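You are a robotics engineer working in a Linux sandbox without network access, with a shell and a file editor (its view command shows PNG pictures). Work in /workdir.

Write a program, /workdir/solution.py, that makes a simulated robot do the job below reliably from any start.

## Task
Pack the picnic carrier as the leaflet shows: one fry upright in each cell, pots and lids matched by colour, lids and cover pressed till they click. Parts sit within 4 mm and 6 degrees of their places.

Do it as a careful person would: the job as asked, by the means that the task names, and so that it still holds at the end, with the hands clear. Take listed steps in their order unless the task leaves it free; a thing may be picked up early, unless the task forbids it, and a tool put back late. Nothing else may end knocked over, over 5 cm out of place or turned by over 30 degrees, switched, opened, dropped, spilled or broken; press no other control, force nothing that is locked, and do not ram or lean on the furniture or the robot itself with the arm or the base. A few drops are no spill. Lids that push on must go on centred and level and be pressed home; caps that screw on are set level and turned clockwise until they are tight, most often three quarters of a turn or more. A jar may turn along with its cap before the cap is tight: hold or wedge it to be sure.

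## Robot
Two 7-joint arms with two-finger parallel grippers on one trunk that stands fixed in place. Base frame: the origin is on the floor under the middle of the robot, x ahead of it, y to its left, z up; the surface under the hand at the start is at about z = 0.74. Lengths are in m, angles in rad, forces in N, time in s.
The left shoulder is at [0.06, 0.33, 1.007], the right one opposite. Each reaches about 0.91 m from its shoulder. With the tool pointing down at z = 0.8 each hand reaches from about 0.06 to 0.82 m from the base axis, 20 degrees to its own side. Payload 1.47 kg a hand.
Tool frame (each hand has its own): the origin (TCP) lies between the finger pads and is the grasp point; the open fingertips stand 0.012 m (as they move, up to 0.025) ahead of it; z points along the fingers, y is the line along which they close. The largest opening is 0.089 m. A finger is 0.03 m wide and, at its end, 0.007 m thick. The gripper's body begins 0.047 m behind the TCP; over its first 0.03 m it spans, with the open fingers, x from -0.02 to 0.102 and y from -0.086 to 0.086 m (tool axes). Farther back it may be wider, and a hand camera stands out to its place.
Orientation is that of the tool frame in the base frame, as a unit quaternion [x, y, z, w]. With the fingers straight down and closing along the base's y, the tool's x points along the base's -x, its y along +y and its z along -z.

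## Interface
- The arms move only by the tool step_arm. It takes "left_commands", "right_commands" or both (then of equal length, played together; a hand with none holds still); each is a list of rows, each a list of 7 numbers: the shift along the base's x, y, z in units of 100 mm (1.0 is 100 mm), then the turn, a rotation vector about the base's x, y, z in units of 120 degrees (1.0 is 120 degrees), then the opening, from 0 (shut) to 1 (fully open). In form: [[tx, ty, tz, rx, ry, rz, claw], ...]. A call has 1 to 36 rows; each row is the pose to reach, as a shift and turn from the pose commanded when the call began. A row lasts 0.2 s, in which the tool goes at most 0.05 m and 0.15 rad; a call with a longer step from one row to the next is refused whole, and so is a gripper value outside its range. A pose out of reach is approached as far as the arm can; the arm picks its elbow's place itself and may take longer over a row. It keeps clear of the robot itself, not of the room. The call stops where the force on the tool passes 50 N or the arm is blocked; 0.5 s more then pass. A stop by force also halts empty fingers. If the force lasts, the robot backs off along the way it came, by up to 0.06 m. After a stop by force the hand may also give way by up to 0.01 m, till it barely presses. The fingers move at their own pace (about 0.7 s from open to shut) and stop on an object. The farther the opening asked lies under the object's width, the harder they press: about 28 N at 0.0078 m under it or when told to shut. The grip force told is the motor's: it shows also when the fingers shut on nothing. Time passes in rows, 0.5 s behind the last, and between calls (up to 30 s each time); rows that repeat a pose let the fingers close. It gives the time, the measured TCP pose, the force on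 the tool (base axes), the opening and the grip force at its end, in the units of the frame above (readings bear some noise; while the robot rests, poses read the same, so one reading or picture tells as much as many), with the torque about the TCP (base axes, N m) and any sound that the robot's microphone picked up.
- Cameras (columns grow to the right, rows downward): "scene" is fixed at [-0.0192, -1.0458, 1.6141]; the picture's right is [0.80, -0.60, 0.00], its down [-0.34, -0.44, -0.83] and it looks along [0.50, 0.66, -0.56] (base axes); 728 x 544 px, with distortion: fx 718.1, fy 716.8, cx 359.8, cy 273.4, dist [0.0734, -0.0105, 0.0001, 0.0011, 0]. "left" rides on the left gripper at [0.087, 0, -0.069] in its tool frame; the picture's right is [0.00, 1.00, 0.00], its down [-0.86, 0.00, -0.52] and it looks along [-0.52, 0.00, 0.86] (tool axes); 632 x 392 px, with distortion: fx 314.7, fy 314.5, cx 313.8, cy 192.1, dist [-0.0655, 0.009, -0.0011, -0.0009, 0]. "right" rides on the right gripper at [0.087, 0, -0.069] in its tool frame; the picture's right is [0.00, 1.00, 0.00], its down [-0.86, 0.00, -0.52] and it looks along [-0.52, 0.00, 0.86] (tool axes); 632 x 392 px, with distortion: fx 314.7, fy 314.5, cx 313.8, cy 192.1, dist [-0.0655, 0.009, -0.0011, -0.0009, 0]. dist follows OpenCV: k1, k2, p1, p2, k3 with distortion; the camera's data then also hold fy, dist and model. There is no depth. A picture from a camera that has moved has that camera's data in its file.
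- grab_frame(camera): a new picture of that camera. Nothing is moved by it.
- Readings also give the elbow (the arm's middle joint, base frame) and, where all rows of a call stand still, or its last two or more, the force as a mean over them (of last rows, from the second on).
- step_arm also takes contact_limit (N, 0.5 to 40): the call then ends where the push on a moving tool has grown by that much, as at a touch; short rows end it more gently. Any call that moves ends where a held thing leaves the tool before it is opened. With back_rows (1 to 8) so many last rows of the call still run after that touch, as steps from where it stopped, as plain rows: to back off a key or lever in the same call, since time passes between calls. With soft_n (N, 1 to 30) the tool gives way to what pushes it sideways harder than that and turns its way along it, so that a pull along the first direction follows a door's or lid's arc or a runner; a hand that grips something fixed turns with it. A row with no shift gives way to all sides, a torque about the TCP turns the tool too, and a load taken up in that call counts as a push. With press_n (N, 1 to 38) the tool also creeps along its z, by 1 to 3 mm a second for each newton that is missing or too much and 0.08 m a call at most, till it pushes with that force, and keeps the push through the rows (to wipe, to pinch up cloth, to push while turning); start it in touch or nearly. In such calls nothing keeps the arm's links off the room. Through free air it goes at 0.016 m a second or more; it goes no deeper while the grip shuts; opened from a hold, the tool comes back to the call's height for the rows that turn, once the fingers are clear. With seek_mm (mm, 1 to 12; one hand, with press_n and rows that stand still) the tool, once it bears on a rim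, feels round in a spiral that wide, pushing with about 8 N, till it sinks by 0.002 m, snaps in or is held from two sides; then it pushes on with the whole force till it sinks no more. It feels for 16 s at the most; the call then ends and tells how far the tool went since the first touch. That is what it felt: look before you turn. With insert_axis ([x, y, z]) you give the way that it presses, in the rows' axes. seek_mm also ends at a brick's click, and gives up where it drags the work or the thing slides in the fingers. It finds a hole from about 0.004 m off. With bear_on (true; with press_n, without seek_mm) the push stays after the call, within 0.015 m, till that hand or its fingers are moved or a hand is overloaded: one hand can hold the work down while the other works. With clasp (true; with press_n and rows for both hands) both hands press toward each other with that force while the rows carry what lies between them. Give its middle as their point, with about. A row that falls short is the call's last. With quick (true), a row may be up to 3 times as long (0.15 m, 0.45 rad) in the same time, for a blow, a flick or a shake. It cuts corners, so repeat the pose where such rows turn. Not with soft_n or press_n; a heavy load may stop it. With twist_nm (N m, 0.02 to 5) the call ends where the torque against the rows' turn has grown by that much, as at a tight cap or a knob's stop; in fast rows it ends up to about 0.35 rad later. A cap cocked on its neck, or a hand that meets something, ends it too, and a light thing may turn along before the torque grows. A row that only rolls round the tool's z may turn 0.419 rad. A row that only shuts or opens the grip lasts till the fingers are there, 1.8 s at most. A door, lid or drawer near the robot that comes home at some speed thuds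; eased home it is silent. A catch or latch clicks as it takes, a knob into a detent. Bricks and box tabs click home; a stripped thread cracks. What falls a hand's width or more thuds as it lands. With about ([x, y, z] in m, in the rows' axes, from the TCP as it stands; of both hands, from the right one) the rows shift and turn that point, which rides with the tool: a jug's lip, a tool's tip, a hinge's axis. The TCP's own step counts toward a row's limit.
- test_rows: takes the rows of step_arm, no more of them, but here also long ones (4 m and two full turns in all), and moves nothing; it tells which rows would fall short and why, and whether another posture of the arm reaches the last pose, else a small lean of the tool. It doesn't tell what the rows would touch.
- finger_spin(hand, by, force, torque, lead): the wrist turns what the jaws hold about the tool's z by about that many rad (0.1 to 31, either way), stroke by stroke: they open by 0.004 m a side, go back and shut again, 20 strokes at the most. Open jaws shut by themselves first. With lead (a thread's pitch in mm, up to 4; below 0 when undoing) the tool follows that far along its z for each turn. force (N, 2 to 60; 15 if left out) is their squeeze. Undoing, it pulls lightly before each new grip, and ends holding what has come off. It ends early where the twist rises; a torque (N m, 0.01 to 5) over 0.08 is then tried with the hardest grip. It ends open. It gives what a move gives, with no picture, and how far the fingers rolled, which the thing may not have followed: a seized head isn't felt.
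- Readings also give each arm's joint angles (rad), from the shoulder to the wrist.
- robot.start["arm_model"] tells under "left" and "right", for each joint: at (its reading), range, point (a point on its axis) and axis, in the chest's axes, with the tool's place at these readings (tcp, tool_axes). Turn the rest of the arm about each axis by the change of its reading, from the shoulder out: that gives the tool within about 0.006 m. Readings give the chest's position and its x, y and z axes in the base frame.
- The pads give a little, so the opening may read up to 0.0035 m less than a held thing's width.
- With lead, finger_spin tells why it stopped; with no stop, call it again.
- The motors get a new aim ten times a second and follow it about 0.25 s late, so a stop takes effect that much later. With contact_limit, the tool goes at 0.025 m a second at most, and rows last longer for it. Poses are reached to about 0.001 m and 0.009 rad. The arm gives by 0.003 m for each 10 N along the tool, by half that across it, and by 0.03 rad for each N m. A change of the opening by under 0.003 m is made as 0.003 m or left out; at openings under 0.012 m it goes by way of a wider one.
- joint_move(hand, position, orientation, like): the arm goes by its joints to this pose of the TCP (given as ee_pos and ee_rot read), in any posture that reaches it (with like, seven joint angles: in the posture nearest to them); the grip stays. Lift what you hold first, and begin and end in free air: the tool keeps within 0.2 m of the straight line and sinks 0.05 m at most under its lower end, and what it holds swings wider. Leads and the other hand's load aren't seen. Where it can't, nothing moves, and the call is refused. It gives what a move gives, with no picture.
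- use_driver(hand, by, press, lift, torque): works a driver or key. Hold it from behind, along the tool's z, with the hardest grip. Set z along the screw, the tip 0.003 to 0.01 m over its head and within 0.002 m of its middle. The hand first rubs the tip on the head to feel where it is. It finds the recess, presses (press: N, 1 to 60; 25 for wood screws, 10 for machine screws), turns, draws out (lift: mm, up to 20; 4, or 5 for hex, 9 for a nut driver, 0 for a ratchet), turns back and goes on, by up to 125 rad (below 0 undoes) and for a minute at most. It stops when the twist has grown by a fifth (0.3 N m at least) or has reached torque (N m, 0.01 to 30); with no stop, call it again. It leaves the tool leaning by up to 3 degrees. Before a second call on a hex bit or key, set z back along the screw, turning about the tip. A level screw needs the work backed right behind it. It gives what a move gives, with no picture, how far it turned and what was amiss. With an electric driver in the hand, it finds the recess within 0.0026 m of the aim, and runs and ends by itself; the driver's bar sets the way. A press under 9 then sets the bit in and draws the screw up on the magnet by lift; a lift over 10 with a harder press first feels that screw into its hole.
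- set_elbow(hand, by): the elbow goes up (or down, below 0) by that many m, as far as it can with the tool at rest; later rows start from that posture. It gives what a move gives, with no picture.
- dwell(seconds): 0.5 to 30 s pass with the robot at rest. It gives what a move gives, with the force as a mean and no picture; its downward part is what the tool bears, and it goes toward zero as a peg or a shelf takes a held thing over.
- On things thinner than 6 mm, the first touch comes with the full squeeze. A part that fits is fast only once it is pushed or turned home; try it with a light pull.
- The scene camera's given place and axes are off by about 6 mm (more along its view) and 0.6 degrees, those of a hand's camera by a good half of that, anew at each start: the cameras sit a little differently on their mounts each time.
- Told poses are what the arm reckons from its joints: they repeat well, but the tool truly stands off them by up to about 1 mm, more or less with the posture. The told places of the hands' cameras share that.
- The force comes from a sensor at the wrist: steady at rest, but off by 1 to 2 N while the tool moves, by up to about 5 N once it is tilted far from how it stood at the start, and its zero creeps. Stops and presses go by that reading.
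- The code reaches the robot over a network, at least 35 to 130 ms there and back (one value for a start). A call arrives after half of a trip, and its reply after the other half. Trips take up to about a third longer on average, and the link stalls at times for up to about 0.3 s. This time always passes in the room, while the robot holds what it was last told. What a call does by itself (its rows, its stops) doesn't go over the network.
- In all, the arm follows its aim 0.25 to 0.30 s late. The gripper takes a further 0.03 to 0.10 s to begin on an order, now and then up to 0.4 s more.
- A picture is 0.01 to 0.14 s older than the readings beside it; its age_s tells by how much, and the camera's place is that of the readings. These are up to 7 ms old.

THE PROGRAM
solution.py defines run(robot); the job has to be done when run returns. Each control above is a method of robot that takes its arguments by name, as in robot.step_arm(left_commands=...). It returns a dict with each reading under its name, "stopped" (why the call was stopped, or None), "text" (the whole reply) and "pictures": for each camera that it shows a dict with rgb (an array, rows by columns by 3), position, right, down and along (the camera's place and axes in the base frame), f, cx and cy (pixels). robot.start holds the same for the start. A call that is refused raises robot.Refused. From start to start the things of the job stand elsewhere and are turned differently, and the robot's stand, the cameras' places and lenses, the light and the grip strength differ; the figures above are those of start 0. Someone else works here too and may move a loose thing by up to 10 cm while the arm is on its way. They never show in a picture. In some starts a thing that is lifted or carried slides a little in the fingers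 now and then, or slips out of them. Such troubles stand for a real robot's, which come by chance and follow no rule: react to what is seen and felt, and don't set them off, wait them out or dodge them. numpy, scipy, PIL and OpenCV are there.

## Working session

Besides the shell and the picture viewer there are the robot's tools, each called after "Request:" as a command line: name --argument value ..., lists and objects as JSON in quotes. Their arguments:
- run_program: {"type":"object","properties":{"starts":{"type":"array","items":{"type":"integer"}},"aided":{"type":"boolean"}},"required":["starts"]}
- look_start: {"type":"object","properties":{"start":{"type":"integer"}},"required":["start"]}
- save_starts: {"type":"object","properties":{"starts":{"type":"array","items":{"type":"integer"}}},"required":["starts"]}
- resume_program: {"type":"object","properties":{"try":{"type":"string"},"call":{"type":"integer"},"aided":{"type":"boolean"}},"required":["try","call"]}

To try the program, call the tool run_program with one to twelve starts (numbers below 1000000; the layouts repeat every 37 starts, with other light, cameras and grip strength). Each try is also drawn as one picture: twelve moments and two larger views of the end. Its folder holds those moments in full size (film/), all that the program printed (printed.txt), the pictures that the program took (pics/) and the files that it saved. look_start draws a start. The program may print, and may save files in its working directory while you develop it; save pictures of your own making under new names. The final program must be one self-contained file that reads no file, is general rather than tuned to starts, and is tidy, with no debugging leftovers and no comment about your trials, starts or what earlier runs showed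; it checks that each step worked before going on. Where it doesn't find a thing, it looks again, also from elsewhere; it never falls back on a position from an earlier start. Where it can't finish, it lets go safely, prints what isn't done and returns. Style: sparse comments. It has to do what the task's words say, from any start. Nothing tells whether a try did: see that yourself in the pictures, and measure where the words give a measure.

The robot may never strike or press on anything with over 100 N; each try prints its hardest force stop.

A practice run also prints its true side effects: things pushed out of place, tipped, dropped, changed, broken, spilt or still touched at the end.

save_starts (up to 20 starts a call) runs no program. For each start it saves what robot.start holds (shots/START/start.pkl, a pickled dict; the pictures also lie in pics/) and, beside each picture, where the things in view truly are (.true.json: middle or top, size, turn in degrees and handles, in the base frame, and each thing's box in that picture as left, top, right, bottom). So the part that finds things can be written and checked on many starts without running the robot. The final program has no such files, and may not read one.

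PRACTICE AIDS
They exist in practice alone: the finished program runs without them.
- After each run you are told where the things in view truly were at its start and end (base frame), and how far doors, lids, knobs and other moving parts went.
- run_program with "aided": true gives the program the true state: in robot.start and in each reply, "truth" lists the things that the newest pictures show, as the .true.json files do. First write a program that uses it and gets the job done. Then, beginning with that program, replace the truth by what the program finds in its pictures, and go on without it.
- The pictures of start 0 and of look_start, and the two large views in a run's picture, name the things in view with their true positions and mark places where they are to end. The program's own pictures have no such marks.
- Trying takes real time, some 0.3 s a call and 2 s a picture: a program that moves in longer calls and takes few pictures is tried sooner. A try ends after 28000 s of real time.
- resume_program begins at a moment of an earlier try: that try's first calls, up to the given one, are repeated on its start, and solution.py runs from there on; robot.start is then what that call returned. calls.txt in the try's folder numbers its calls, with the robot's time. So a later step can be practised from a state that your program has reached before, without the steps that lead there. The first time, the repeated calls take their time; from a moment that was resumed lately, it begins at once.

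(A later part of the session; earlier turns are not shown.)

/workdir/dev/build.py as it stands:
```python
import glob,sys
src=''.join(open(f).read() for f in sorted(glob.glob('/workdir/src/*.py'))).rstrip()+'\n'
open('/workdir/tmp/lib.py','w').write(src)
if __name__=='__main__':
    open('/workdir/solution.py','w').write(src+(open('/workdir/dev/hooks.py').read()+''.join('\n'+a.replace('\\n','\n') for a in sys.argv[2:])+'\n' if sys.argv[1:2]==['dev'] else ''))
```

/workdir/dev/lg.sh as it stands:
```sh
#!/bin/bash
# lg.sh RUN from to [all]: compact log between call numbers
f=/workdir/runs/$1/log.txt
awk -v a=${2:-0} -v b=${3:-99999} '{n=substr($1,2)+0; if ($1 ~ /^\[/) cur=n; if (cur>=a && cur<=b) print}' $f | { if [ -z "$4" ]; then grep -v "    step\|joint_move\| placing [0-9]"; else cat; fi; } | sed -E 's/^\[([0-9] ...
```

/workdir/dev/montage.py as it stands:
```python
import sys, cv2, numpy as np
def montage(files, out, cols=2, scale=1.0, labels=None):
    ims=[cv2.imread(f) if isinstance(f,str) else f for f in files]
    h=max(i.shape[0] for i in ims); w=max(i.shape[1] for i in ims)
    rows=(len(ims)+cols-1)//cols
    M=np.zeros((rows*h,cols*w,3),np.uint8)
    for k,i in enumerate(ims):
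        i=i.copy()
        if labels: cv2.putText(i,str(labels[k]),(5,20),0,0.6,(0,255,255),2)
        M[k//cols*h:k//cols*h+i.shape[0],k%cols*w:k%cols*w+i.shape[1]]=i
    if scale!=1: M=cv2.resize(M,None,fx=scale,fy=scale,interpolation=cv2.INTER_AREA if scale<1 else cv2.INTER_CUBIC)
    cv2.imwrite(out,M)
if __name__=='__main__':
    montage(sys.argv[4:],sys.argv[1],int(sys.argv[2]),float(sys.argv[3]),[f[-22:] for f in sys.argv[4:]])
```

```bash
cd /workdir && cat src/30_arm.py src/40_plan.py
```

```text
# ---------------------------------------------------------------- arms

def tool(x, y, z, yaw, lean=0.0):
    """A tool pose with the camera toward yaw, leaning so that the camera rises."""
    return pose(x, y, z, yaw, -lean) @ pose(roll=180)


class Arm:
    POSTURE = np.array([-0.2, -0.7, 0, 2.4, 0, 1.5, -0.2])
    BENT_BACK = np.array([-0.25, -0.3, 0, 2.4, 0, -0.4, 0])

    def __init__(self, robot, side):
        self.robot, self.side, self.sign = robot, side, 1 if side == "left" else -1
        self.model, self.chest = robot.start["arm_model"][side], np.array(robot.start["chest position"]) * 1000
        self.shoulder, self.rest = self.chest + (60, 330 * self.sign, 0), tool(330, 400 * self.sign, 1060, 0)
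        self.grey, self.floor, self.shunned = None, TABLE, []
        self.wish, self.hold, self.clicks = SPAN, 0.0, 0
        self.load = self.grasp = self.origin = None
        self.read(robot.start)
        self.aim = self.T
        self.camera = inv(self.T) @ camera_pose(robot.start["pictures"][side])

    def read(self, reply):
        def get(key):
            return np.array(reply[f"{self.side}_{key}"], float)

        self.T = pose(*get("ee_pos") * 1000)
        self.T[:3, :3] = Rotation.from_quat(get("ee_rot")).as_matrix()
        self.width, self.joints = float(get("opening")) * 1000, get("joint angles")
        self.stopped, self.force = reply.get("stopped") or "", get("wrist_force")
        self.clicks += any(line.startswith("heard") and ("snap" in line or "click" in line)
                           for line in reply.get("text", "").splitlines())
        if self.load and self.width < 0.45 * self.hold:
            thing, self.load = self.load, None
            thing.lose()
            self.aim = self.T
            raise Trouble(f"the {thing.name} left the fingers")

    def look(self, haze=0.0):
        self.read(self.robot.dwell(seconds=0.5))
        return View(self.robot.grab_frame(camera=self.side)["pictures"][self.side], self, haze)

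    def azimuth(self, points):
        return np.arctan2(points[..., 1] - self.shoulder[1], points[..., 0] - self.shoulder[0])

    def slack(self, tools):
        """How much farther the arm could stretch at these tool poses."""
        z = tools[..., :3, 2]
        flange = tools[..., :3, 3] - 246.7 * z - self.shoulder
        along = (flange * z).sum(-1)
        return 648.8 - np.hypot(along, norm(flange - along[..., None] * z, axis=-1) - 76)

    def bearing(self, tools):
        """The camera's bearing from straight outward; the wrist cannot roll through 180 degrees."""
        x, z = tools[..., :3, 0], tools[..., :3, 2]
        level = x[..., :2] + z[..., :2] * (x[..., 2] / (1 - z[..., 2]))[..., None]
        return (np.arctan2(level[..., 1], level[..., 0]) - self.azimuth(tools[..., :3, 3]) + np.pi) % (2 * np.pi) - np.pi

    def strain(self, tools):
        """How awkward tool poses are; infinite where they are out of reach."""
        slack = np.minimum(self.slack(tools), self.slack(pose(z=45) @ tools) + 4)
        bearing, lean = np.degrees(abs(self.bearing(tools))), np.degrees(np.arccos(np.clip(-tools[:, 2, 2], -1, 1)))
        cost = (lean / 30) ** 2 + (np.maximum(bearing - 100, 0) / 35) ** 2
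        cost += (np.maximum(30 - slack, 0) / 15) ** 2 + (np.maximum(slack - 340, 0) / 50) ** 2
        failures = sum((norm(tools[:, :3, 3] - T[:3, 3], axis=1) < 70) & (norm(tools[:, :3, :3] - T[:3, :3], axis=(1, 2)) < 0.6)
                       for T in self.shunned)
        fine = (slack > 5) & (slack < 430) & (bearing < 150) & (abs(tools[:, 2, 1]) < 0.55) & (failures < 3)
        return np.where(fine, cost + 4 * failures, np.inf)

    def within_reach(self, T, slack=6):
        inward = -np.array([np.cos(self.azimuth(T[:3, 3])), np.sin(self.azimuth(T[:3, 3]))])
        for _ in range(4):
            T = shifted(T, *inward * max(slack - self.slack(T), 0))
        return T

    def coordinates(self, T):
        """Place, swing of the tool from straight down, and unwound yaw."""
        axis, bearing = np.cross((0, 0, -1), T[:3, 2]), self.bearing(T)
        if T is self.T and abs(bearing) > 2.7:
            bearing += 2 * np.pi * round((self.sign * self.joints[6] - bearing) / (2 * np.pi))
        swing = axis[:2] / max(norm(axis), 1e-9) * np.arctan2(norm(axis), -T[2, 2])
        return np.r_[T[:3, 3], swing, bearing + self.azimuth(T[:3, 3])]

    @staticmethod
    def posed(c):
        T = tool(*c[:3], np.degrees(c[5]))
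        T[:3, :3] = rot([c[3], c[4], 0]) @ T[:3, :3]
        return T

    def steps(self, poses, step, turn=0.13):
        """The way through the poses in steps no longer than given."""
        way = [self.coordinates(self.T)]
        for goal in map(self.coordinates, poses):
            change = goal - way[-1]
            count = int(max(norm(change[:3]) / step, (norm(change[3:5]) + abs(change[5])) / turn)) + 1
            way += list(np.linspace(way[-1], goal, count + 1)[1:])
        return [self.posed(c) for c in way[1:]]

    def commands(self, poses):
        rows = [[*(T - self.aim)[:3, 3] / 100, *rotvec(T @ inv(self.aim)) / np.radians(120), self.wish / SPAN] for T in poses]
        return {f"{self.side}_commands": np.array(rows).tolist()}

    def can(self, *poses):
        """Whether the arm could go through the poses."""
        ways = (self.steps(poses, 40 * k, 0.13 * k) for k in range(1, 30))
        way = next(way for way in ways if len(way) <= 36)
        try:
            return "short" not in self.robot.test_rows(**self.commands(way))["text"]
        except self.robot.Refused:
            return False

    def play(self, poses, **options):
        try:
            self.read(self.robot.step_arm(**self.commands(poses), **options))
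        except self.robot.Refused as refusal:
            self.aim = self.T
            raise Trouble(f"move refused: {refusal}") from None
        # Rows count from the commanded pose, which stands off the measured one while the tool pushes.
        push = -self.force @ (poses[-1] - self.T)[:3, 3] / max(gap(poses[-1], self.T, 0), 1)
        self.aim = poses[-1] if push > 4 and not self.stopped else self.T

    def go(self, *poses, step=45.0, touch=None):
        """Move through the poses. With touch (N), stop at a push that strong and return True."""
        way, limit = self.steps(poses, step), {"contact_limit": touch} if touch else {}
        way += way[-1:] * 2
        while way:
            count = len(way) if len(way) <= 24 else 22
            self.play(way[:count], **limit)
            if "left the tool" in self.stopped:
                way = self.steps(way[np.argmin([gap(T, self.T, 140) for T in way]):], step)
            elif touch and (self.stopped or self.aim is not self.T):
                return True
            elif self.stopped or gap(self.T, way[count - 1], 60) > 9:
                self.shunned.append(way[-1])
                raise Trouble(f"the {self.side} arm did not get there. {self.stopped}")
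            else:
                way = way[count:]
        return False

    def grip(self, opening):
        self.wish = min(opening, SPAN)
        self.play([self.aim] * 2)

    @property
    def twisted(self):
        return max(abs(self.joints[2]), abs(self.joints[4])) > 0.7

    def forward(self, joints):
        """The tool's pose at these joint angles."""
        model = {key: np.array(value, float) for key, value in self.model.items()}
        T = pose(*1000 * model["tcp"])
        T[:3, :3] = model["tool_axes"].T
        for turn, axis, point in zip(*(a[::-1] for a in (joints - model["at"], model["axis"], model["point"]))):
            T = twisted(T, np.r_[0, 0, 0, turn * axis], 1000 * point)
        return shifted(T, *self.chest)

    def unwind(self):
        """Bring the joints back to their usual posture; a wrist that is bent back flips only in the arm's plane."""
        posture = self.POSTURE if self.joints[5] > 0 else self.BENT_BACK
        for share in 1, 1 / 3, 1 / 2, 1:
            if abs(self.joints - posture).max() > 0.5:
                joints = self.joints + share * (posture - self.joints)
                T = self.forward(joints)
                place = {"position": (T[:3, 3] / 1000).tolist(),
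                         "orientation": Rotation.from_matrix(T[:3, :3]).as_quat().tolist()}
                with suppress(self.robot.Refused):
                    self.read(self.robot.joint_move(hand=self.side, like=joints.tolist(), **place))
                    self.aim = self.T
        if posture is self.BENT_BACK:
            self.go(self.rest)

    def aiming(self, point, bearing, lean, distance, aside=0):
        """A tool pose whose camera has a point ahead of it."""
        T = tool(0, 0, 0, np.degrees(self.azimuth(np.array(point))) + bearing, lean)
        return self.within_reach(shifted(T, *(point - apply(T @ self.camera, [aside, 0, distance]))), 25)


# ---------------------------------------------------------------- planning

CORNER, CELLS = np.array([100, -850]), (1100, 1700)


def cells_of(points):
    return tuple(np.clip(points[..., k] - CORNER[k] + 0.5, 0, CELLS[k] - 1).astype(np.int32) for k in (0, 1))


def widen(image, margin):
    for k in range(margin):
        image = cv2.dilate(image, cv2.getStructuringElement(cv2.MORPH_RECT if k % 2 else cv2.MORPH_CROSS, (3, 3)))
    return image


class Relief:
    """Heights of what stands on the table, on a 1 mm grid and widened by several margins."""

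    def __init__(self, things, ground):
        height = np.zeros(CELLS, np.float32)
        for chunk in sorted((c for shape, T in things for c in shape.chunks(T)), key=lambda c: c[:, 2].max()):
            hull = cv2.convexHull(np.round((chunk[:, 1::-1] - CORNER[::-1]) * 8).astype(np.int32))
            cv2.fillConvexPoly(height, hull, chunk[:, 2].max(), shift=3)
        self.maps = {0: np.maximum(height, ground)}
        for last, margin in ((0, 2), (2, 5), (5, 12)):
            self.maps[margin] = widen(self.maps[last], margin - last)

    def rise(self, tools, cloud, margin):
        """How far each tool pose would have to rise for a cloud on the tool to clear everything."""
        points = (tools[..., :3, :3] @ cloud.T).swapaxes(-1, -2) + tools[..., None, :3, 3]
        return (self.maps[margin][cells_of(points)] - points[..., 2]).max(-1)


@cache
def hand(opening, spacing=1):
    """Point clouds of the fingers and of the rest of the hand."""
    parts = gripper(opening)
    return (np.vstack([skin(p, spacing * (6 if k % 3 == 2 else 3)) for k, p in enumerate(parts[:6])]),
            np.vstack([skin(p, spacing * 9) for p in parts[6:]]))


Grips = namedtuple("Grips", "width tools costs")
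Spot = namedtuple("Spot", "pose cost seat drop", defaults=(0.0, None, 0.0))
Stop = namedtuple("Stop", "cost tool opening spot")
Plan = namedtuple("Plan", "cost arm width pick place")


def pinches(shape, width, half, z0, z1, at=np.eye(4), cost=0.0, least=4.0, pitches=range(0, 360, 15)):
    """Grips, in a shape's frame, that close along y on the patch |x| < half, z0 < z < z1 of the frame at."""
    patch = lattice(np.linspace(-half, half, int(half) + 1), [0], np.linspace(z0, z1, int(z1 - z0) + 1))
    weight, depth = apply(inv(at), shape.centre), tip_depth(width)
    tools, costs = [], []
    for pitch in pitches:
        R = pose(pitch=pitch)
        x, _, z = (patch @ R[:3, :3]).T
        wx, _, wz = weight @ R[:3, :3]
        for tip, side in product(z.min() + np.array([4, 5.5, 7, 8.3, 10, 12, 15, 18, 22, 27]), wx + np.arange(-48, 49, 3)):
            inset = np.minimum(tip - z, 15 - abs(x - side))
            if inset.max() > least - 0.01:
                touched = inset > 0
                lever = np.hypot(x[touched].mean() - wx, 0.3 * (z[touched].mean() - wz))
                tools.append(at @ R @ pose(side, 0, tip - depth))
                costs.append(cost + 14 / inset.max() + 4 / np.sqrt(touched.sum() + 1) + (lever / 22) ** 2
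                             + (tip - z.min()) / 60 + abs(x[touched].mean() - side) / 20)
    return Grips(width, np.array(tools), np.array(costs))


def nips(width, offsets, at):
    """Grips with the very tips on two edges of a plate that lies in the xy plane of the frame at."""
    ways = list(product((0, 180), range(-60, 61, 15), [*offsets, *-np.array(offsets)]))
    tools = [at @ pose(yaw=side) @ pose(x, 0, -1.3, pitch=lean) @ pose(15 * np.sign(lean), 0, -tip_depth(width))
             for side, lean, x in ways]
    return Grips(width, np.array(tools), np.array([9 + (x / 25) ** 2 for _, _, x in ways]))


@cache
def grips_of(shape):
    across, along, flat = pose(yaw=90), pose(0, 31, 31, roll=90), pose(z=25, roll=90)
    if shape in POTS.values():
        return [pinches(shape, 43.5, 0, 25, 41)]
    if shape in LIDS.values():
        return [pinches(shape, 50.4, 0, 1, 11)]
    if shape is LONG:
        return [pinches(shape, 2.8, 47.5, 0, 50), nips(50, (2, 8, 25, 32, 39), flat)]
    if shape is SHORT:
        return [pinches(shape, 2.8, 31, 0, 50), nips(50, (8, 15, 23), flat), nips(62, (3, 10, 17), flat @ across)]
    if shape is SHAKER:
        return [pinches(shape, 34, 0, 2, 65)]
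    if shape is FRY:
        endwise = pinches(shape, 19.3, 7.5, 0, 76, cost=0.5, least=6.5, pitches=(-15, 0, 15, 165, 180, 195))
        return [pinches(shape, 19.3, 7.5, 5, 71, least=6.5), endwise]
    if shape is ICE:
        return [pinches(shape, 20.2, 24, 3, 59), pinches(shape, 54, 7, 3, 59, across, 1), pinches(shape, 62, 24, 24, 38, along, 1)]
    if shape is COVER:
        return [pinches(shape, 15.5, 36, 84, 103), pinches(shape, 77, 5, 84, 103, across, 2)]
    walls = [pinches(shape, 5, 47, 5, 50, pose(y=s * 31.8)) for s in (-1, 1)]
    walls += [pinches(shape, 5, 30, 5, 50, pose(x=s * 48.3) @ across, 1) for s in (-1, 1)]
    return [*walls, pinches(shape, 69, 48, 3, 49)]


def pokes():
    """Poses of the shut fingers whose lowest edge is 3 mm over the origin."""
    leans = [(yaw, lean) for yaw in range(0, 360, 15) for lean in (0, 12, 24, 36)]
    tools = [tool(0, 0, 3, yaw, lean) @ pose(15 * (lean > 0), 0, -tip_depth(0)) for yaw, lean in leans]
    return Grips(0.0, np.array(tools), np.array([lean / 12 for _, lean in leans]))


POKES = pokes()


def variants(shape, spots):
    """The spots in all the turns that look alike."""
    return [spot._replace(pose=spot.pose @ twin) for spot in spots for twin in shape.twins]


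def carried(T, spots):
    return [spot._replace(pose=T @ spot.pose) for spot in spots]


class Stops:
    """The tool poses at which grips meet a thing at one of several spots; they keep clear of its shape, if given."""

    def __init__(self, arm, shape, grips, spots, relief, gaps):
        self.shape, self.width, self.spots, self.relief, self.gaps = shape, grips.width, spots, relief, gaps
        poses = np.array([spot.pose for spot in spots]).reshape(-1, 4, 4)
        self.grip, self.spot = np.nonzero(grips.tools[:, :3, 2] @ poses[:, 2, :3].T < -0.48)
        self.tools = poses[self.spot] @ grips.tools[self.grip]
        self.costs = arm.strain(self.tools) + np.array([spot.cost for spot in spots])[self.spot]
        self.costs += 0.15 * abs(arm.bearing(self.tools) - arm.bearing(arm.T))
        for cloud, margin in zip(hand(round(self.width), 99), (0, 5)):
            fine = np.isfinite(self.costs)
            self.costs[fine] += np.where(relief.rise(self.tools[fine], cloud, margin) > -1.5 - margin, np.inf, 0)
        self.bounds = np.full(len(grips.tools), np.inf)
        np.minimum.at(self.bounds, self.grip, self.costs)

    def crowding(self, T, at, opening):
        fingers, body = hand(round(opening))
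        fingers = np.vstack([fingers, hand(round(self.width), 2)[0]])
        if self.relief.rise(T, fingers, 0) > -1.5 or self.relief.rise(T, body, 5) > -5:
            return np.inf
        whole = np.vstack([*hand(round(opening), 2), hand(round(self.width) + 3, 2)[0] + (0, 0, 1.5)])
        above = T[:3, 3] + 1e6 * (at[:3, 2] if at[2, 2] > 0.9 else UP)
        if self.shape and self.shape.hides(at, apply(T, whole), above, clear=True).any():
            return np.inf
        return np.dot([self.relief.rise(T, fingers, 2) > -1.5, self.relief.rise(T, fingers, 5) > -1.5,
                       self.relief.rise(T, body, 12) > -12], [2, 0.6, 1.2])

    def best(self, grip):
        best = Stop(np.inf, None, None, None)
        for i in sorted(np.nonzero((self.grip == grip) & np.isfinite(self.costs))[0], key=self.costs.__getitem__):
            for k, spare in enumerate(self.gaps):
                if self.costs[i] + k < best.cost:
                    opening, spot = float(np.clip(self.width + spare, 13 * (spare > 0), SPAN)), self.spots[self.spot[i]]
                    cost = self.costs[i] + k + self.crowding(self.tools[i], spot.pose, opening)
                    best = Stop(cost, self.tools[i], opening, spot) if cost < best.cost else best
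        return best


WIDE, NARROW = (15, 9, 5), (9, 5)


def best_plan(arms, shape, starts, goals, relief):
    """The best way to take a shape at one of the starts to one of the goals; arms maps each arm to a cost."""
    trials, best = [], Plan(np.inf, None, None, None, None)
    goals = variants(shape, goals)
    for arm, grips in product(arms, grips_of(shape)):
        pick = Stops(arm, shape, grips, starts, relief, WIDE)
        usable = np.nonzero(np.isfinite(pick.bounds))[0]
        place = Stops(arm, shape, Grips(grips.width, grips.tools[usable], None), goals, relief, NARROW)
        trials += [(cost + pick.bounds[g] + place.bounds[k], cost, arm, pick, g, place, k)
                   for k, (g, cost) in enumerate(zip(usable, grips.costs[usable] + arms[arm]))]
    for bound, cost, arm, pick, g, place, k in sorted(trials, key=lambda t: t[0])[:1200]:
        if bound >= best.cost:
            break
        last = place.best(k)
        first = pick.best(g) if cost + pick.bounds[g] + last.cost < best.cost else None
        if first and cost + first.cost + last.cost < best.cost:
            best = Plan(cost + first.cost + last.cost, arm, pick.width, first, last)
    return best


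def slides(points, taken, longest):
    """Level shifts that bring none of the points onto more of what is taken than they are on now."""
    shifts = [length * side for length in range(20, longest, 10) for side in SIDES]
    return [s for s in shifts if all(taken[cells_of(points + s * k)].sum() <= taken[cells_of(points)].sum()
                                     for k in np.linspace(0, 1, 15))]


def route(arm, goal, relief, cloud, cruise):
    """Poses on an arch over everything between the tool and its goal, with the cloud no lower than cruise midway."""
    start, end = arm.coordinates(arm.T), arm.coordinates(goal)
    length = norm(end[:2] - start[:2])
    share = np.linspace(0, 1, int(max(length / 20, (abs(end[5] - start[5]) + norm(end[3:5] - start[3:5])) / 0.12)) + 2)
    tools = np.array([arm.posed(start + (end - start) * s) for s in share])
    for _ in range(3):
        low = np.array([apply(T, cloud)[:, 2].min() for T in tools])
        midway = np.where(np.minimum(share, 1 - share) * length > 70, cruise - low, 0)
        need = tools[:, 2, 3] + np.maximum.reduce([relief.rise(tools, cloud, 12) + 12, midway, 0 * low])
        tools[:, 2, 3] = arch(need)
        tools = np.array([arm.within_reach(T, 4) for T in tools])
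    return [*tools, goal]


def arch(heights):
    """The lowest concave curve over the heights."""
    out, index = heights.copy(), np.arange(len(heights))
    for i, j in combinations(index, 2):
        out[i:j] = np.maximum(out[i:j], np.interp(index[i:j], (i, j), heights[[i, j]]))
    return out
```

```bash
cd /workdir && cat src/50_scene.py; cat dev/hooks.py
```

```text
# ---------------------------------------------------------------- the things on the table

WORKSPACE = 300, 1020, -650, 650
FOUND = 0.45


class Thing:
    """A thing whose pose is kept relative to what carries it; seats are its places in its home's frame."""

    def __init__(self, name, shape, home=None, seats=(), entry=26, drops=(0,)):
        self.name, self.shape, self.home, self.seats, self.entry, self.drops = name, shape, home, seats, entry, drops
        self.carrier = self.local = self.seat = self.last = None
        self.askew = False

    @property
    def T(self):
        if self.carrier is None:
            return self.local
        return None if (T := self.carrier.T) is None else T @ self.local

    @property
    def centre(self):
        return apply(self.T, self.shape.centre)

    def put(self, T, carrier=None, seat=None, askew=False):
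        self.local = T if carrier is None else inv(carrier.T) @ T
        self.carrier, self.seat, self.askew = carrier, seat, askew

    def lose(self):
        self.last = self.last if self.T is None else self.centre
        self.put(None)

    def astray(self, shift=2.6, turn=5):
        """Whether a fry stands too far from the middle of its cell, or too much turned."""
        off = inv(self.seats[self.seat]) @ self.local
        return norm(off[:2, 3]) > shift or abs((heading(off) + 45) % 90 - 45) > turn

    def rides(self, other):
        return self is other or isinstance(self.carrier, Thing) and self.carrier.rides(other)


def around(point, reach):
    return point[0] - reach, point[0] + reach, point[1] - reach, point[1] + reach


class Scene:
    """Where everything is, as far as the pictures tell."""

    def __init__(self):
        self.base, self.leaflet = Thing("base", BASE), Thing("leaflet", LEAFLET)
        self.tray, self.rack = Thing("tray", TRAY), Thing("rack", RACK)
        self.pots = [Thing(f"{c} pot", POTS[c], self.base, [pose(x, 37, 6)]) for c, x in RINGS.items()]
        self.lids = [Thing(f"{c} lid", LIDS[c], pot, [pose(z=34)], 14, [3]) for c, pot in zip(RINGS, self.pots)]
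        self.shaker = Thing("shaker", SHAKER, self.base, [pose(53.5, -40.5, 6)])
        self.ice = Thing("ice pack", ICE, self.base, [pose(53.5, -3.5, 6)])
        self.holder = Thing("holder", HOLDER, self.base, [pose(-30, -27.5, 6)])
        self.long = Thing("long divider", LONG, self.holder, [pose(z=4)], 52)
        grooves = [pose(x, 0, 4, 90) for x in (-16.5, 16.5)]
        self.shorts = [Thing("short divider", SHORT, self.holder, grooves, 56, [10, 14, 18]) for _ in grooves]
        cells = [pose(x, y, 4) for x in (0, -33, 33) for y in (-16.5, 16.5)]
        self.fries = [Thing("fry", FRY, self.holder, cells, 57, [0, 4, 8]) for _ in cells]
        self.cover = Thing("cover", COVER, self.base, [pose(z=16)], 19, [2])
        self.parts = [*self.pots, *self.lids, self.shaker, self.ice, self.holder, self.long, *self.shorts,
                      *self.fries, self.cover]
        self.things = [self.base, self.leaflet, self.tray, self.rack, *self.parts]
        self.floor = TABLE
        self.bare = self.clutter = np.zeros(CELLS, bool)

    def others(self, thing=None):
        """Shapes and poses of everything but a thing and what it carries."""
        return [(t.shape, t.T) for t in self.things if t.T is not None and not t.rides(thing)]

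    def model(self, thing):
        """A thing's shape with what sits firmly in it, and the loose things that it carries."""
        riders = [t for t in self.parts if t is not thing and t.T is not None and t.rides(thing)]
        firm = [t for t in riders if t.shape not in (FRY, *DIVIDERS)]
        shape = thing.shape.joined([(t.shape, inv(thing.T) @ t.T) for t in firm]) if firm else thing.shape
        return shape, [(t.shape, t.T) for t in riders if t not in firm]

    def relief(self, without=None):
        return Relief(self.others(without), np.float32(self.floor) + np.float32(100) * self.clutter)

    def find(self, thing, views, area, rests=None, floor=0.0, loose=False, beat=0.0):
        """Search an area for a thing; returns how well it was seen, or 0 if no better than beat."""
        shape, others = self.model(thing)[0], self.others(thing)
        if loose and shape in DIVIDERS:
            guesses = scatter(shape, views, others, area, self.relief(thing).maps[0] + 500 * ~self.bare)
        else:
            stances = [shape.resting(rest, self.floor + floor) for rest in rests or shape.rests[:1]]
            guesses = hunches(shape, views, others, area, stances, self.bare)
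        T, q = search(shape, views, others, guesses, loose)
        if q < max(beat, 0.52 if thing is self.base else 0.36 if thing is self.cover else FOUND):
            return 0.0
        level = shape.resting(shape.levelled(T), self.floor)
        askew = loose and apart(shape, T, level) > 2.5
        thing.put(level if loose and not askew else T, askew=askew)
        return q

    def relocate(self, thing, views, area):
        """Search for a thing that may have fallen, onto the table, onto something else or into its place."""
        q = self.find(thing, views, area, thing.shape.rests)
        for floor in [0] if thing.shape in DIVIDERS else (8, 22, 38, 54, 75) if q < 0.7 else ():
            q = self.find(thing, views, around(thing.last, 130), thing.shape.rests, floor, True, q + 0.05) or q
        if q:
            self.turn_over(thing, views)
        places = [(spot.pose, thing.home, spot.seat) for spot in self.goals(thing, [0])]
        places += [(spot.pose, self.rack, None) for spot in self.slots(thing)]
        for place, carrier, seat in places:
            spread = freedom((3, 3, 4), (5, 5, 5 if thing.shape.spin else 0))
            T, better = fit(thing.shape, place, best_views(thing.shape, place, views), self.others(thing), spread)
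            if better > max(q, FOUND):
                q = better
                thing.put(T, carrier, seat if apart(thing.shape, T, place) < 7 else None)
        return q

    def turn_over(self, thing, views):
        """Settle which way up a lid is: its closed side shows no edges within the rim."""
        def marks(T):
            return sum((t.support() - 0.1).sum() for t in traces(LID_FACE, T, views, self.others(thing), 0))

        if thing in self.lids:
            thing.put(min(thing.T, thing.T @ pose(z=12, roll=180), key=marks), askew=thing.askew)

    def find_all(self, views):
        """Look for everything that has no pose yet; returns what is still missing."""
        for thing in (self.leaflet, self.cover, self.tray, self.holder, self.rack, self.ice, self.shaker,
                      *self.pots, *self.lids):
            if thing.T is None:
                self.find(thing, views, WORKSPACE)
        for fry in self.fries if self.tray.T is not None else ():
            if fry.T is None and self.find(fry, views, around(self.tray.centre, 115), floor=12.5):
                fry.put(fry.T, self.tray)
        if self.long.T is None and self.rack.T is not None:
            def support(T):
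                at = T @ pose(0, 40, 6)
                return fit(LONG, at, best_views(LONG, at, views), self.others(), freedom((0.3, 2, 1), (0, 0, 1), at))[1]

            self.rack.put(max((self.rack.T @ twin for twin in RACK.twins), key=support))
            for divider, y in zip((self.long, *self.shorts), SLOTS):
                divider.put(self.rack.T @ pose(0, y, 6), self.rack)
        return [thing for thing in self.things if thing.T is None]

    def chart(self, views):
        """Map the bare table top, and what stands on it without being part of the job."""
        xs, ys = (CORNER[k] + np.arange(2, CELLS[k], 4) for k in (0, 1))
        grid = np.stack(np.meshgrid(xs, ys, self.floor, indexing="ij"), -1)[:, :, 0]
        plain = np.zeros(grid.shape[:2], bool)
        for view in views:
            uv = view.project(grid)
            plain |= (view.lookup(view.colour("table", 1), uv) > 128) & view.sees(uv)
        known = widen(Relief(self.others(), np.float32(0)).maps[12][2::4, 2::4], 5) > 0
        deep = np.nonzero(plain[:, abs(ys - self.base.T[1, 3]) < 300].mean(1) > 0.2)[0]
        wide = np.nonzero(plain[deep].mean(0) > 0.2)[0]
        top = np.zeros(plain.shape, np.uint8)
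        top[deep[0] + 2:deep[-1], wide[0] + 2:wide[-1] - 2] = 1
        bare = top * cv2.morphologyEx((plain | known).astype(np.uint8), cv2.MORPH_CLOSE, np.ones((3, 3)))
        clutter = cv2.morphologyEx(top - bare, cv2.MORPH_OPEN, np.ones((7, 7)))
        self.bare, self.clutter = (np.kron(m, np.ones((4, 4), np.uint8)) > 0 for m in (bare, clutter))

    def refit(self, thing, views, shift=6.0, turn=4.0, least=0.8 * FOUND):
        """Adjust a thing's pose to the pictures; returns how well they show it there, or 0."""
        (shape, loose), start = self.model(thing), thing.shape.levelled(thing.T)
        if thing.carrier is self.rack:
            start, spread = thing.T, freedom((3, 2, 0.5), (3, 0, 2), self.rack.T)
        elif thing.seat is not None:
            spread = freedom((shift, shift, 0), (0, 0, turn))
        elif thing.askew:
            start, spread = thing.T, freedom(shift, 2 * turn)
        else:
            spread = freedom((shift, shift, 0.8), (0.3, 0.3, turn))
            if abs(apply(start, shape.corners)[:, 2].min() - self.floor) < 4:
                start = shape.resting(start, self.floor)
        T, q = fit(shape, start, views, self.others(thing) + loose, spread)
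        if q < least:
            return 0.0
        thing.put(T, thing.carrier, thing.seat, thing.askew)
        return q

    def stands(self, fry, view):
        """Refit a fry to a picture from straight above; returns whether it shows the fry standing."""
        def refit(end, start):
            return *fit(end, start, [view], others, freedom((6, 6, 0), (0, 0, 14))), end

        def merit(found):
            turn = heading(inv(foot) @ found[0])
            return found[1] - 0.004 * abs((turn + 45) % 90 - 45) - 0.06 * (45 < turn % 180 < 135)

        foot, others, eye = pose(*fry.centre - 38 * UP, heading(fry.T)), self.others(fry), view.T[:3, 3]
        found = sorted((refit(end, foot @ twin) for end in FRY_ENDS for twin in end.twins), key=merit)
        T, q, _ = max((refit(end, T) for T, _, end in found[-4:]), key=merit)
        beside = eye + (apply(T, circle(15.5, 75)) - eye) * 1.14
        spill = view.lookup(view.colour("gold", 1), view.project(beside)) * view.visible(beside, others)
        if q < 0.5 or spill.mean() > 0.22 * 255:
            return False
        fry.put(T, fry.carrier, fry.seat)
        return True

    def shown(self, thing, views):
        """The largest share of a thing's outline that one of the pictures should show."""
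        points = apply(thing.T, thing.shape.corners[thing.shape.corners[:, 2] > 2])
        return max(view.visible(points, self.others(thing)).mean() for view in views)

    def follow(self, thing, views):
        """Refit a thing, or find where it has been moved to; returns how well it was seen, or 0."""
        q = self.refit(thing, views)
        if q > 0.52 or thing.askew:
            return q
        height = apply(thing.T, thing.shape.corners)[:, 2].min() - self.floor
        rest = thing.shape.levelled(thing.T)
        for floor in [height, 0] if height > 4 else [0]:
            q = self.find(thing, views, around(thing.centre, 125), [rest], floor, beat=q + 0.1) or q
        return q

    def update(self, views, point, reach=230):
        """Bring the things that stand on the table near a point up to date."""
        for thing in self.things:
            if thing.carrier is None and thing.T is not None and thing is not self.leaflet:
                if norm(thing.centre[:2] - point[:2]) < reach and self.shown(thing, views) > 0.7:
                    self.follow(thing, views)

    def starts(self, thing):
        """Where a thing can be gripped; a divider in its rack gives way by tilting, a fallen fry by rolling."""
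        T, spots = thing.T, [Spot(thing.T)]
        if thing.shape is FRY and thing.seat is not None:
            return [Spot(T @ pose(yaw=yaw), 5 * (yaw % 180 == 0)) for yaw in range(0, 360, 90)]
        if thing.carrier is self.rack and T[2, 2] > 0.9:
            spots = [Spot(T @ pose(z=44, roll=tilt) @ pose(z=-44), 3 * (tilt != 0) + (tilt / 5) ** 2)
                     for tilt in range(-24, 25, 4)]
        if thing.shape is FRY and thing.askew:
            spots.append(Spot(T @ pose(yaw=-np.degrees(np.arctan2(T[2, 0], T[2, 1])))))
        return variants(thing.shape, spots)

    def goals(self, thing, drops=None):
        """Where a thing may be let go in its home; the inner cells are best filled first."""
        taken = [other.seat for other in self.parts if other is not thing and other.seats is thing.seats]
        return [Spot(thing.home.T @ seat @ pose(z=drop), 0.08 * (drop - thing.drops[0]) + 0.8 * (k > 1), k, drop)
                for k, seat in enumerate(thing.seats) if k not in taken for drop in drops or thing.drops]

    def slots(self, thing):
        """The places in the rack that are free for a thing."""
        free = [y for y in SLOTS if thing.shape in DIVIDERS
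                and not intrudes(LONG, self.rack.T @ pose(0, y, 6), self.others(thing))]
        return [Spot(self.rack.T @ thing.shape.set_at(pose(pitch=pitch), 0, y, 6), 10 + abs(pitch) / 45)
                for y in free for pitch in (0, 90, -90, 180)]

    def parking(self, thing):
        """Where a thing can be put down on the table and gripped anew."""
        free = self.bare & (self.relief(thing).maps[0] < self.floor + 1)
        room = cv2.distanceTransform(free.astype(np.uint8), cv2.DIST_L2, 5)[::10, ::10] - thing.shape.radius
        xs, ys = np.meshgrid(*(CORNER[k] + np.arange(0, CELLS[k], 10) for k in (0, 1)), indexing="ij")
        spots, rests = [], [(rest, 0) for rest in thing.shape.rests]
        if thing in self.lids:  # let go at a slant, an upturned lid topples over
            rests[1:] = [(pose(roll=65), drop) for drop in (20, 30, 40)]
        for x, y in (thing.T[:2, 3], (500, 0)):
            merit = np.minimum(room, 70) - 0.15 * np.hypot(xs - x, ys - y) - 1e3 * (room < 14)
            i = np.unravel_index(merit.argmax(), merit.shape)
            for rest, drop in rests if merit[i] > -500 else ():
                for yaw in range(0, 360, 45) if thing.shape.spin or abs(rest[2, 2]) < 0.5 else [0]:
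                    T = thing.shape.set_at(pose(yaw=yaw) @ rest, xs[i], ys[i], self.floor + drop)
                    spots.append(Spot(T, drop / 5, drop=drop))
        return spots




# ================================================================ DEV HOOKS
import time as _time, pickle as _pickle, traceback as _tb, sys as _sys
np.set_printoptions(suppress=True)
_LOG = open('log.txt', 'w'); _META = []; _N = [0]; _T0 = _time.time(); _TRUTH = [None]; _JOB = [None]; _TROUBLES = []
VERBOSE = True; MAX_TROUBLE = 7; STOP_AFTER = None
class _Abort(BaseException): pass
def _log(*a): _LOG.write('[%d %.0fs] ' % (_N[0], _time.time() - _T0) + ' '.join(map(str, a)) + '\n'); _LOG.flush()
_print = print
def print(t):
    _log('TROUBLE' if isinstance(t, Trouble) else 'SAY', t); _print(_N[0], str(t)[:70])
    if isinstance(t, Trouble):
        _TROUBLES.append(t)
        if len(_TROUBLES) >= MAX_TROUBLE: raise _Abort()
def _show(T): return 'None' if T is None else '(%.1f %.1f %.1f yaw %.1f tilt %.1f)' % (*T[:3, 3], np.degrees(np.arctan2(T[1, 0], T[0, 0])), min(angle(T[:3, 2], np.array([0, 0, 1.])), 999))
def _name(shape):
    shape = shape.members[0][0]
    return next((k for k, v in globals().items() if v is shape), None) or shape.colour + ('pot' if shape in POTS.values() else 'lid')
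def _lean(arm, T): return 'lean %.0f bear %.0f slack %.0f' % (np.copysign(angle(T[:3, 2], np.array([0, 0, -1.])), T[2, 0]), np.degrees(arm.bearing(T)), arm.slack(T))
class _Robot:
    def __init__(s, r): s.r = r; s.start = r.start; s.Refused = r.Refused
    def __getattr__(s, k):
        def f(**kw):
            _N[0] += 1
            try: out = getattr(s.r, k)(**kw)
            except s.Refused as e: _log('  REFUSED', k, str(e)[:200]); raise
            if out.get('truth'): _TRUTH[0] = out['truth']
            if k == 'test_rows' and 'short' in out['text']: _log('  test:', out['text'][:200])
            if k in ('step_arm', 'joint_move'):
                d = kw.get('hand') or ('left' if 'left_commands' in kw else 'right')
                _log('    step' if k == 'step_arm' else '  joint_move', d[0], len(kw.get(d + '_commands', '')), (np.array(out[d + '_ee_pos']) * 1000).round(1), 'F', out[d + '_wrist_force'], 'w', out[d + '_opening'], 'q', np.round(out[d + '_joint angles'], 1), (out['stopped'] or '')[:90], *[l[:150] for l in out['text'].split('\n') if l.startswith('heard') or 'short' in l])
            return out
        return f
_look = Arm.look
def look(s, haze=0.0):
    v = _look(s, haze)
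    v.n = _N[0]
    _META.append(dict(n=v.n, haze=haze, load=s.load and s.load.name, side=s.side, tool=v.tool, opening=v.opening, truth=_TRUTH[0], q=s.joints, things=[(t.name, _name(t.shape), t.T) for t in _JOB[0].things]))
    return v
Arm.look = look
_FITS = []
def _err(shape, U):
    c = min((np.array(t['centre']) * 1000 - apply(U, shape.centre) for t in _TRUTH[0] or [] if 'centre' in t), key=norm, default=None)
    return -c if c is not None and norm(c) < 15 else None
def _keep(who, shape, T, U, q, views, others, spread):
    _FITS.append(dict(who=who, n=_N[0], shape=_name(shape), members=[(_name(s), t) for s, t in shape.members[1:]], T=T, U=U, q=q, views=[v.n for v in views], others=[(_name(s), t) for s, t in others], spread=spread, err=_err(shape, U), err0=_err(shape, T)))
_fit = fit
def fit(shape, T, views, others, spread):
    U, q = _fit(shape, T, views, others, spread)
    who = _sys._getframe(1).f_code.co_qualname
    if 'stands' in who: _log('    placing end q %.2f' % q) if q > 0.55 else None
    who = 'grip' if 'check_grip' in who else 'refit' if who == 'Scene.refit' else None
    if who:
        R = views[-1].tool[:3, :3].T if who == 'grip' else np.eye(3); e = _err(shape, U)
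        _log('   ', who, _name(shape), 'q %.2f' % q, 'd', (R @ (apply(U, shape.centre) - apply(T, shape.centre))).round(1), 'r', (R @ np.degrees(rotvec(U @ inv(T)))).round(1), '' if e is None else 'err ' + str((R @ e).round(1)))
        _keep(who, shape, T, U, q, views, others, spread)
    return U, q
_search = search
def search(shape, views, others, guesses, *a):
    T, q = _search(shape, views, others, guesses, *a)
    _log('   search', _name(shape), len(views), len(guesses), 'q %.2f' % q, _show(T))
    if T is not None: _keep('search', shape, T, T, q, best_views(shape, T, views), others, None)
    return T, q
def _wrap(cls, name, before=None, after=None):
    f = getattr(cls, name, None)
    if f is None: return
    def g(s, *a, **k):
        if before: _log(before(s, *a, **k))
        t = _time.time()
        out = f(s, *a, **k)
        if after: _log(after(s, out, *a, **k), '%.1fs' % (_time.time() - t))
        return out
    setattr(cls, name, g)
def _plan(p): return '%s cost %.1f w %.0f pick[%.1f %s open %.0f] place[%.1f %s open %.0f seat %s drop %s]' % (p.arm.side, p.cost, p.width, p.pick.cost, _lean(p.arm, p.pick.tool), p.pick.opening, p.place.cost, _lean(p.arm, p.place.tool), p.place.opening, p.place.spot.seat, p.place.spot.drop) + (' PARK ' + _show(p.place.spot.pose) if p.place.spot.seat is None else '')
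def _packed(s, o, t):
    if STOP_AFTER and STOP_AFTER in t.name: raise _Abort()
    return 'PACKED %s %s' % (t.name, o)
_wrap(Job, 'pack', lambda s, t: 'PACK ' + t.name + ' ' + _show(t.T), _packed)
_wrap(Job, 'choose', None, lambda s, o, t: '  plan ' + _plan(o))
_wrap(Job, 'take', None, lambda s, o, *a: '  took w %.1f q %s' % (o.arm.width, o.arm.joints.round(1)))
_wrap(Job, 'placing', None, lambda s, o, a, *r: '   placing ' + ('NONE' if o.tool is None else '%.1f %s seat %s drop %s' % (o.cost, _lean(a, o.tool), o.spot.seat, o.spot.drop)))
_wrap(Job, 'descend', None, lambda s, o, a, *r: '   descend short %.1f' % o)
_wrap(Job, 'insert', None, lambda s, o, *r: '  insert %s' % o)
_wrap(Job, 'press', None, lambda s, o, t, f: '  press %d proud %.1f clicks %s' % (f, o, [a.clicks for a in s.arms]))
def _true(s, t):
    if not _TRUTH[0] or t.T is None or t.seat is None: return ''
    def near(x, key): return min((u for u in _TRUTH[0] if 'centre' in u and key in u['name']), key=lambda u: norm(np.array(u['centre']) * 1000 - x.centre), default=None)
    a, h = near(t, t.name.split()[-1] if t.shape is not FRY else 'zucch'), near(t.home, t.home.name.split()[-1])
    if a is None or h is None: return ''
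    d = (np.array(a['centre']) - h['centre']) * 1000; c = t.home.T[:3, :3] @ (apply(t.seats[t.seat], t.shape.centre) - t.home.shape.centre)
    return 'TRUE off %s yaw %.0f tilt %s' % ((d - c).round(1), (a['yaw'] - h['yaw'] + 45) % 90 - 45 if t.shape.spin else 0, a.get('tilt'))
_wrap(Job, 'inspect', None, lambda s, o, t: '  inspect %s %.2f local %s %s' % (t.name, o, _show(t.local), _true(s, t)))
_wrap(Job, 'straighten', None, lambda s, o, t: 'STRAIGHT %s astray %s' % (o, o and t.astray()))
_wrap(Job, 'recover', lambda s, t: 'RECOVER ' + t.name, lambda s, o, t: 'RECOVERED ' + _show(t.T))
_wrap(Job, 'draw_near', None, lambda s, o: 'DRAWN base ' + _show(s.base.T))
_wrap(Job, 'survey', None, lambda s, o: 'SURVEY floors %s base %s missing %s' % (np.round([a.floor for a in s.arms], 1), _show(s.base.T), [t.name for t in s.things if t.T is None]))
_init = Job.__init__
def init(s, robot): _init(s, robot); _JOB[0] = s
Job.__init__ = init
_run = run
def run(robot):
    try: _run(_Robot(robot))
    except _Abort: _log('ABORT')
    except Exception: _log(_tb.format_exc()); _print(_tb.format_exc()[-500:])
    j = _JOB[0]
    cv2.imwrite('chart.png', (j.bare * 100 + j.clutter * 255 + (j.relief().maps[0] > j.floor + 1) * ~j.clutter * 80).astype(np.uint8)[::-2, ::-2])
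    _pickle.dump(dict(meta=_META, fits=_FITS, cameras={a.side: a.camera for a in j.arms}, floors={a.side: a.floor for a in j.arms}, grey={a.side: a.grey for a in j.arms}, bare=np.packbits(j.bare), clutter=np.packbits(j.clutter)), open('dev.pkl', 'wb'))
    _log('END')
# ---- drop injection (practice only): INJECT = {name part: probability}
INJECT = {}; _RNG = np.random.default_rng(int(abs(_time.time() * 1000)) % 100000); _DONE = {}; ROWS = (6, 30); ONCE = 1
_lift = Job.lift
def lift(s, thing):
    spot = _lift(s, thing); a = thing.carrier; a._left = None
    p = next((v for k, v in INJECT.items() if k in thing.name), 0)
    if _DONE.get(id(thing), 0) < 1:
        _DONE[id(thing)] = 1
        if _RNG.random() < p: a._left = int(_RNG.integers(*ROWS)) - 5
    return spot
Job.lift = lift
_play = Arm.play
def play(s, poses, **o):
    left = getattr(s, '_left', None)
    if s.load and left is not None:
        if o: left = 0; poses = [s.aim] * 3
        if left < len(poses):
            s._left = None; poses = (list(poses) + poses[-1:] * 3)[:left + 3]; c = s.commands(poses)
            for r in list(c.values())[0][left:]: r[6] = min(1.0, (s.width + 9) / SPAN)
            _log('INJECT', s.load.name, 'row', left); r = s.robot.step_arm(**c); thing, s.load = s.load, None; s.read(r); s.load = thing; s.aim = s.T
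            return _play(s, [s.aim] * 2)
        s._left -= len(poses)
    return _play(s, poses, **o)
Arm.play = play
def GO_ON(limit=5):
    global MAX_TROUBLE
    MAX_TROUBLE = 999; pack = Job.pack; pr = globals()['print']
    class Skip(Exception): pass
    def p(s, t):
        n0 = len(_TROUBLES)
        def pr2(x):
            pr(x)
            if len(_TROUBLES) - n0 > limit: raise Skip()
        if t.home.T is None or t.home is not s.base and t.home.seat is None or getattr(t, '_failed', 0): return True
        globals()['print'] = pr2
        try: ok = pack(s, t)
        except Skip: ok = False
        except Exception: _log(_tb.format_exc()); ok = False
        globals()['print'] = pr
        if not ok:
            _log('FAILED', t.name); t._failed = 1; s.retreat()
            for a in s.arms:
                if a.load: a.load.lose(); a.load = None; a.grip(SPAN)
        return True
    Job.pack = p; st = Job.straighten
    Job.straighten = lambda s, f: f.seat is None or st(s, f) or True
    dn = Job.draw_near; Job.draw_near = lambda s: s.holder.seat is not None and dn(s)
_wrap(Job, 'drag', lambda s, t: 'DRAG ' + t.name + ' ' + _show(t.T))
def UNTIL(word):
    pack = Job.pack
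    def p(s, t):
        if word in t.name: raise _Abort()
        return pack(s, t)
    Job.pack = p
```

```bash
cd /workdir && cat dev/rl.py | head -60; cat dev/fl.sh; dev/lg.sh 027_start21 692 730 | cut -c1-170 | head -60
```

```text
"""offline loader of a dev run: R=Run(folder); R.view(n); R.fits"""
import sys,glob,json,pickle,os; sys.path[:0]=['/workdir/dev','/workdir/tmp']
import build
from lib import *
import lib
from montage import montage
np.set_printoptions(suppress=True,precision=1,linewidth=200)
def shape_of(name):
    return getattr(lib,name) if hasattr(lib,name) else POTS[name[:-3]] if name.endswith('pot') else LIDS[name[:-3]]
class A: pass
class Run:
    def __init__(s,folder):
        s.folder=folder if os.path.exists(folder) else '/workdir/runs/'+folder
        s.D=pickle.load(open(s.folder+'/dev.pkl','rb')); s.fits=s.D['fits']
        files=sorted((f for f in glob.glob(s.folder+'/pics/*.png') if not os.path.basename(f).startswith('000_') and 'scene' not in f),key=lambda f:int(os.path.basename(f).split('_')[0]))
        s.meta={m['n']:dict(m,file=f) for m,f in zip(s.D['meta'],files[-len(s.D['meta']):])}; s.cache={}
    def view(s,n):
        if n not in s.cache:
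            m=s.meta[n]; p=json.load(open(m['file'][:-3]+'json')); p['rgb']=cv2.imread(m['file'])[...,::-1].copy()
            a=A(); a.grey=s.D['grey'][m['side']]; a.width=m['opening']; a.T=m['tool']; a.camera=s.D['cameras'][m['side']]; a.side=m['side']; a.load=m.get('load',True if s.meta[n].get('force') else None)
            v=View(p,a,m.get("haze",0.0)); v.n=n; s.cache[n]=v
        return s.cache[n]
    def job(s,n):
        m=s.meta[min(s.meta,key=lambda k:abs(k-n))]; r=A(); r.start=pickle.load(open('/workdir/shots/0/start.pkl','rb')); j=Job(r)
        for a in j.arms: a.T=a.rest
        g=dict(vars(lib)); exec(open('/workdir/dev/state.py').read(),g); g['_restore'](j,dict(s.D,meta=m))
        j.active.T=m['tool']; j.active.width=m['opening']; j.active.joints=m['q']; return j
    def things(s,n): return [(shape_of(sh),T) for _,sh,T in s.meta[n]['things'] if T is not None]
def show(T): return '(%.1f %.1f %.1f yaw %.1f tilt %.1f)'%(*T[:3,3],np.degrees(np.arctan2(T[1,0],T[0,0])),angle(T[:3,2],np.array([0,0,1.])))
def draw(v,things=(),others=(),crop=False,size=632,gain=1.2,text=''):
    uv=np.vstack([np.zeros((0,2))]+[v.project(v.edges(s,T,[o for o in others if o[1] is not T])[0]) for s,T in things])
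    if crop:
        al=np.vstack([v.project(apply(T,s.corners)) for s,T in things]); c=(al.max(0)+al.min(0))/2; h=np.ptp(al,axis=0).max()/2*1.15+6; k=size/(2*h); o=c-h; W=H=size
    else: k=size/632; o=np.zeros(2); W,H=size,int(392*k)
    im=cv2.warpAffine(v.rgb[...,::-1].copy(),np.array([[k,0,-o[0]*k],[0,k,-o[1]*k]]),(W,H),flags=cv2.INTER_CUBIC); im=np.clip(im*gain,0,255).astype(np.uint8)
    for p in (uv-o)*k: cv2.circle(im,tuple((p*16).astype(int).tolist()),14,(255,0,255),-1,cv2.LINE_AA,4)
    cv2.putText(im,text or str(v.n),(4,14),0,0.5,(0,0,255),1,cv2.LINE_AA)
    return im
if __name__=='__main__':
    # rl.py RUN cols size n[:fit] ...   n:f draws the fits made on that picture, n:a all things
    R=Run(sys.argv[1]); ims=[]
    for a in sys.argv[4:]:
        n,*k=a.split(':'); n=min(R.meta,key=lambda m:abs(m-int(n))); v=R.view(n)
        if k==['a']: th=R.things(n); ims.append(draw(v,th,th,size=int(sys.argv[3])))
        elif k:
            F=[f for f in R.fits if n in f['views'] and (k[0]=='f' or k[0] in f['shape'] or k[0] in f['who'])]
            F=list({f['shape']:f for f in F}.values())
            im=draw(v,size=int(sys.argv[3]))
            for f in F:
                uv=v.project(v.edges(shape_of(f['shape']),f['U'],[(shape_of(s),T) for s,T in f['others']])[0])*int(sys.argv[3])/632
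                for p in uv: cv2.circle(im,tuple((p*16).astype(int).tolist()),14,(255,0,255),-1,cv2.LINE_AA,4)
            ims.append(im)
        else: ims.append(draw(v,size=int(sys.argv[3])))
    c=int(sys.argv[2]); ims+=[ims[0]*0]*(-len(ims)%c)
    cv2.imwrite('/workdir/tmp/o.png',np.vstack([np.hstack(ims[i:i+c]) for i in range(0,len(ims),c)]))
#!/bin/bash
# fl.sh RUN: short story of the fries
W=200 /workdir/dev/lg.sh $1 ${2:-0} ${3:-9999} all | awk '/PACK fry/{f=1} /PACK cover/{f=0} f' | grep -E "inspect|TROUBLE|took w|insert| plan |placing [0-9]" | awk '/ plan /{p=$0;next} /placing/{l=$0;next} /took/{sub(/.*pick/,"",p); sub(/ place.*/,"",p); printf "%s w%s %s", $1,$4,p; next} /insert/{split(l,a," "); printf " -> lean %s seat %s drop %s %s;", a[5],a[11],a[13],$3; next} {sub(/inspect fry/,""); sub(/local/,""); sub(/ 4.0 /," "); sub(/ tilt 0.0\)/,")"); print " " $0}' | sed -E 's/ bear -?[0-9]+ slack -?[0-9]+//; s/TRUE off//; s/ +/ /g'
693 refit BASE q 0.83 d [-0.2 -0.2 0.1] err [0.4 -1.5 0.9]
693 refit HOLDER q 0.88 d [0.2 0.1 0] err [0.7 -1.1 0.9]
693 placing end q 0.57
693 placing end q 0.55
693 placing end q 0.62
693 placing end q 0.57
693 placing end q 0.58
693 placing end q 0.57
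693 placing end q 0.58
693 placing end q 0.67
693 inspect fry 1.00 local (-31.8 17.1 4.0 yaw 1.4 tilt 0.0) TRUE off [0.3 -1.2 0] yaw 0 tilt 0
693 PACKED fry True
693 STRAIGHT True astray False
693 PACK fry (653.2 -7.3 750.9 yaw -82.8 tilt 0.0)
696 refit BASE q 0.80 d [-0.1 0.1 0.1] err [0.4 -1.4 0.9]
696 refit HOLDER q 0.89 d [0.1 0 0] err [0.7 -1 0.9]
696 placing end q 0.62
696 placing end q 0.69
696 placing end q 0.56
696 placing end q 0.63
696 placing end q 0.58
696 placing end q 0.61
696 placing end q 0.62
696 placing end q 0.61
696 placing end q 0.69
696 inspect fry 1.00 local (-0.4 15.5 4.0 yaw 2.9 tilt 0.0) TRUE off [-0.4 -0.4 0] yaw 0 tilt 0
696 PACKED fry True
696 STRAIGHT True astray False
696 PACK fry (657.0 -42.9 750.9 yaw -80.5 tilt 0.0)
699 refit BASE q 0.79 d [0.1 -0.1 0.1] err [0.4 -1.5 0.9]
699 refit HOLDER q 0.72 d [0.1 -0.1 0] err [0.9 -1.3 0.9]
699 placing end q 0.60
699 placing end q 0.59
699 placing end q 0.59
699 placing end q 0.60
699 placing end q 0.60
699 placing end q 0.60
699 inspect fry 1.00 local (34.5 16.2 4.0 yaw 3.3 tilt 0.0) TRUE off [-0.2 -3.5 0] yaw 0 tilt 0
699 PACKED fry True
699 STRAIGHT True astray False
699 PACK fry (656.9 -42.3 750.9 yaw -81.9 tilt 0.0)
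701 refit BASE q 0.78 d [0 0.1 0.1] err [0.4 -1.5 0.9]
701 refit HOLDER q 0.82 d [0 -0.1 0] err [0.9 -1.3 0.9]
701 placing end q 0.57
701 placing end q 0.58
701 placing end q 0.57
701 placing end q 0.60
701 placing end q 0.60
701 placing end q 0.58
701 placing end q 0.59
701 placing end q 0.59
701 inspect fry 1.00 local (34.4 16.2 4.0 yaw 3.4 tilt 0.0) TRUE off [-0.2 -3.5 0] yaw 0 tilt 0
701 PACKED fry True
701 STRAIGHT True astray False
701 PACK fry (617.1 22.6 750.9 yaw 8.2 tilt 0.0)
704 refit BASE q 0.76 d [0.1 0.1 0.1] err [0.5 -1.4 0.9]
704 refit HOLDER q 0.68 d [-0.3 0.2 0] err [0.7 -1 0.9]
704 placing end q 0.63
704 placing end q 0.63
704 placing end q 0.57
```

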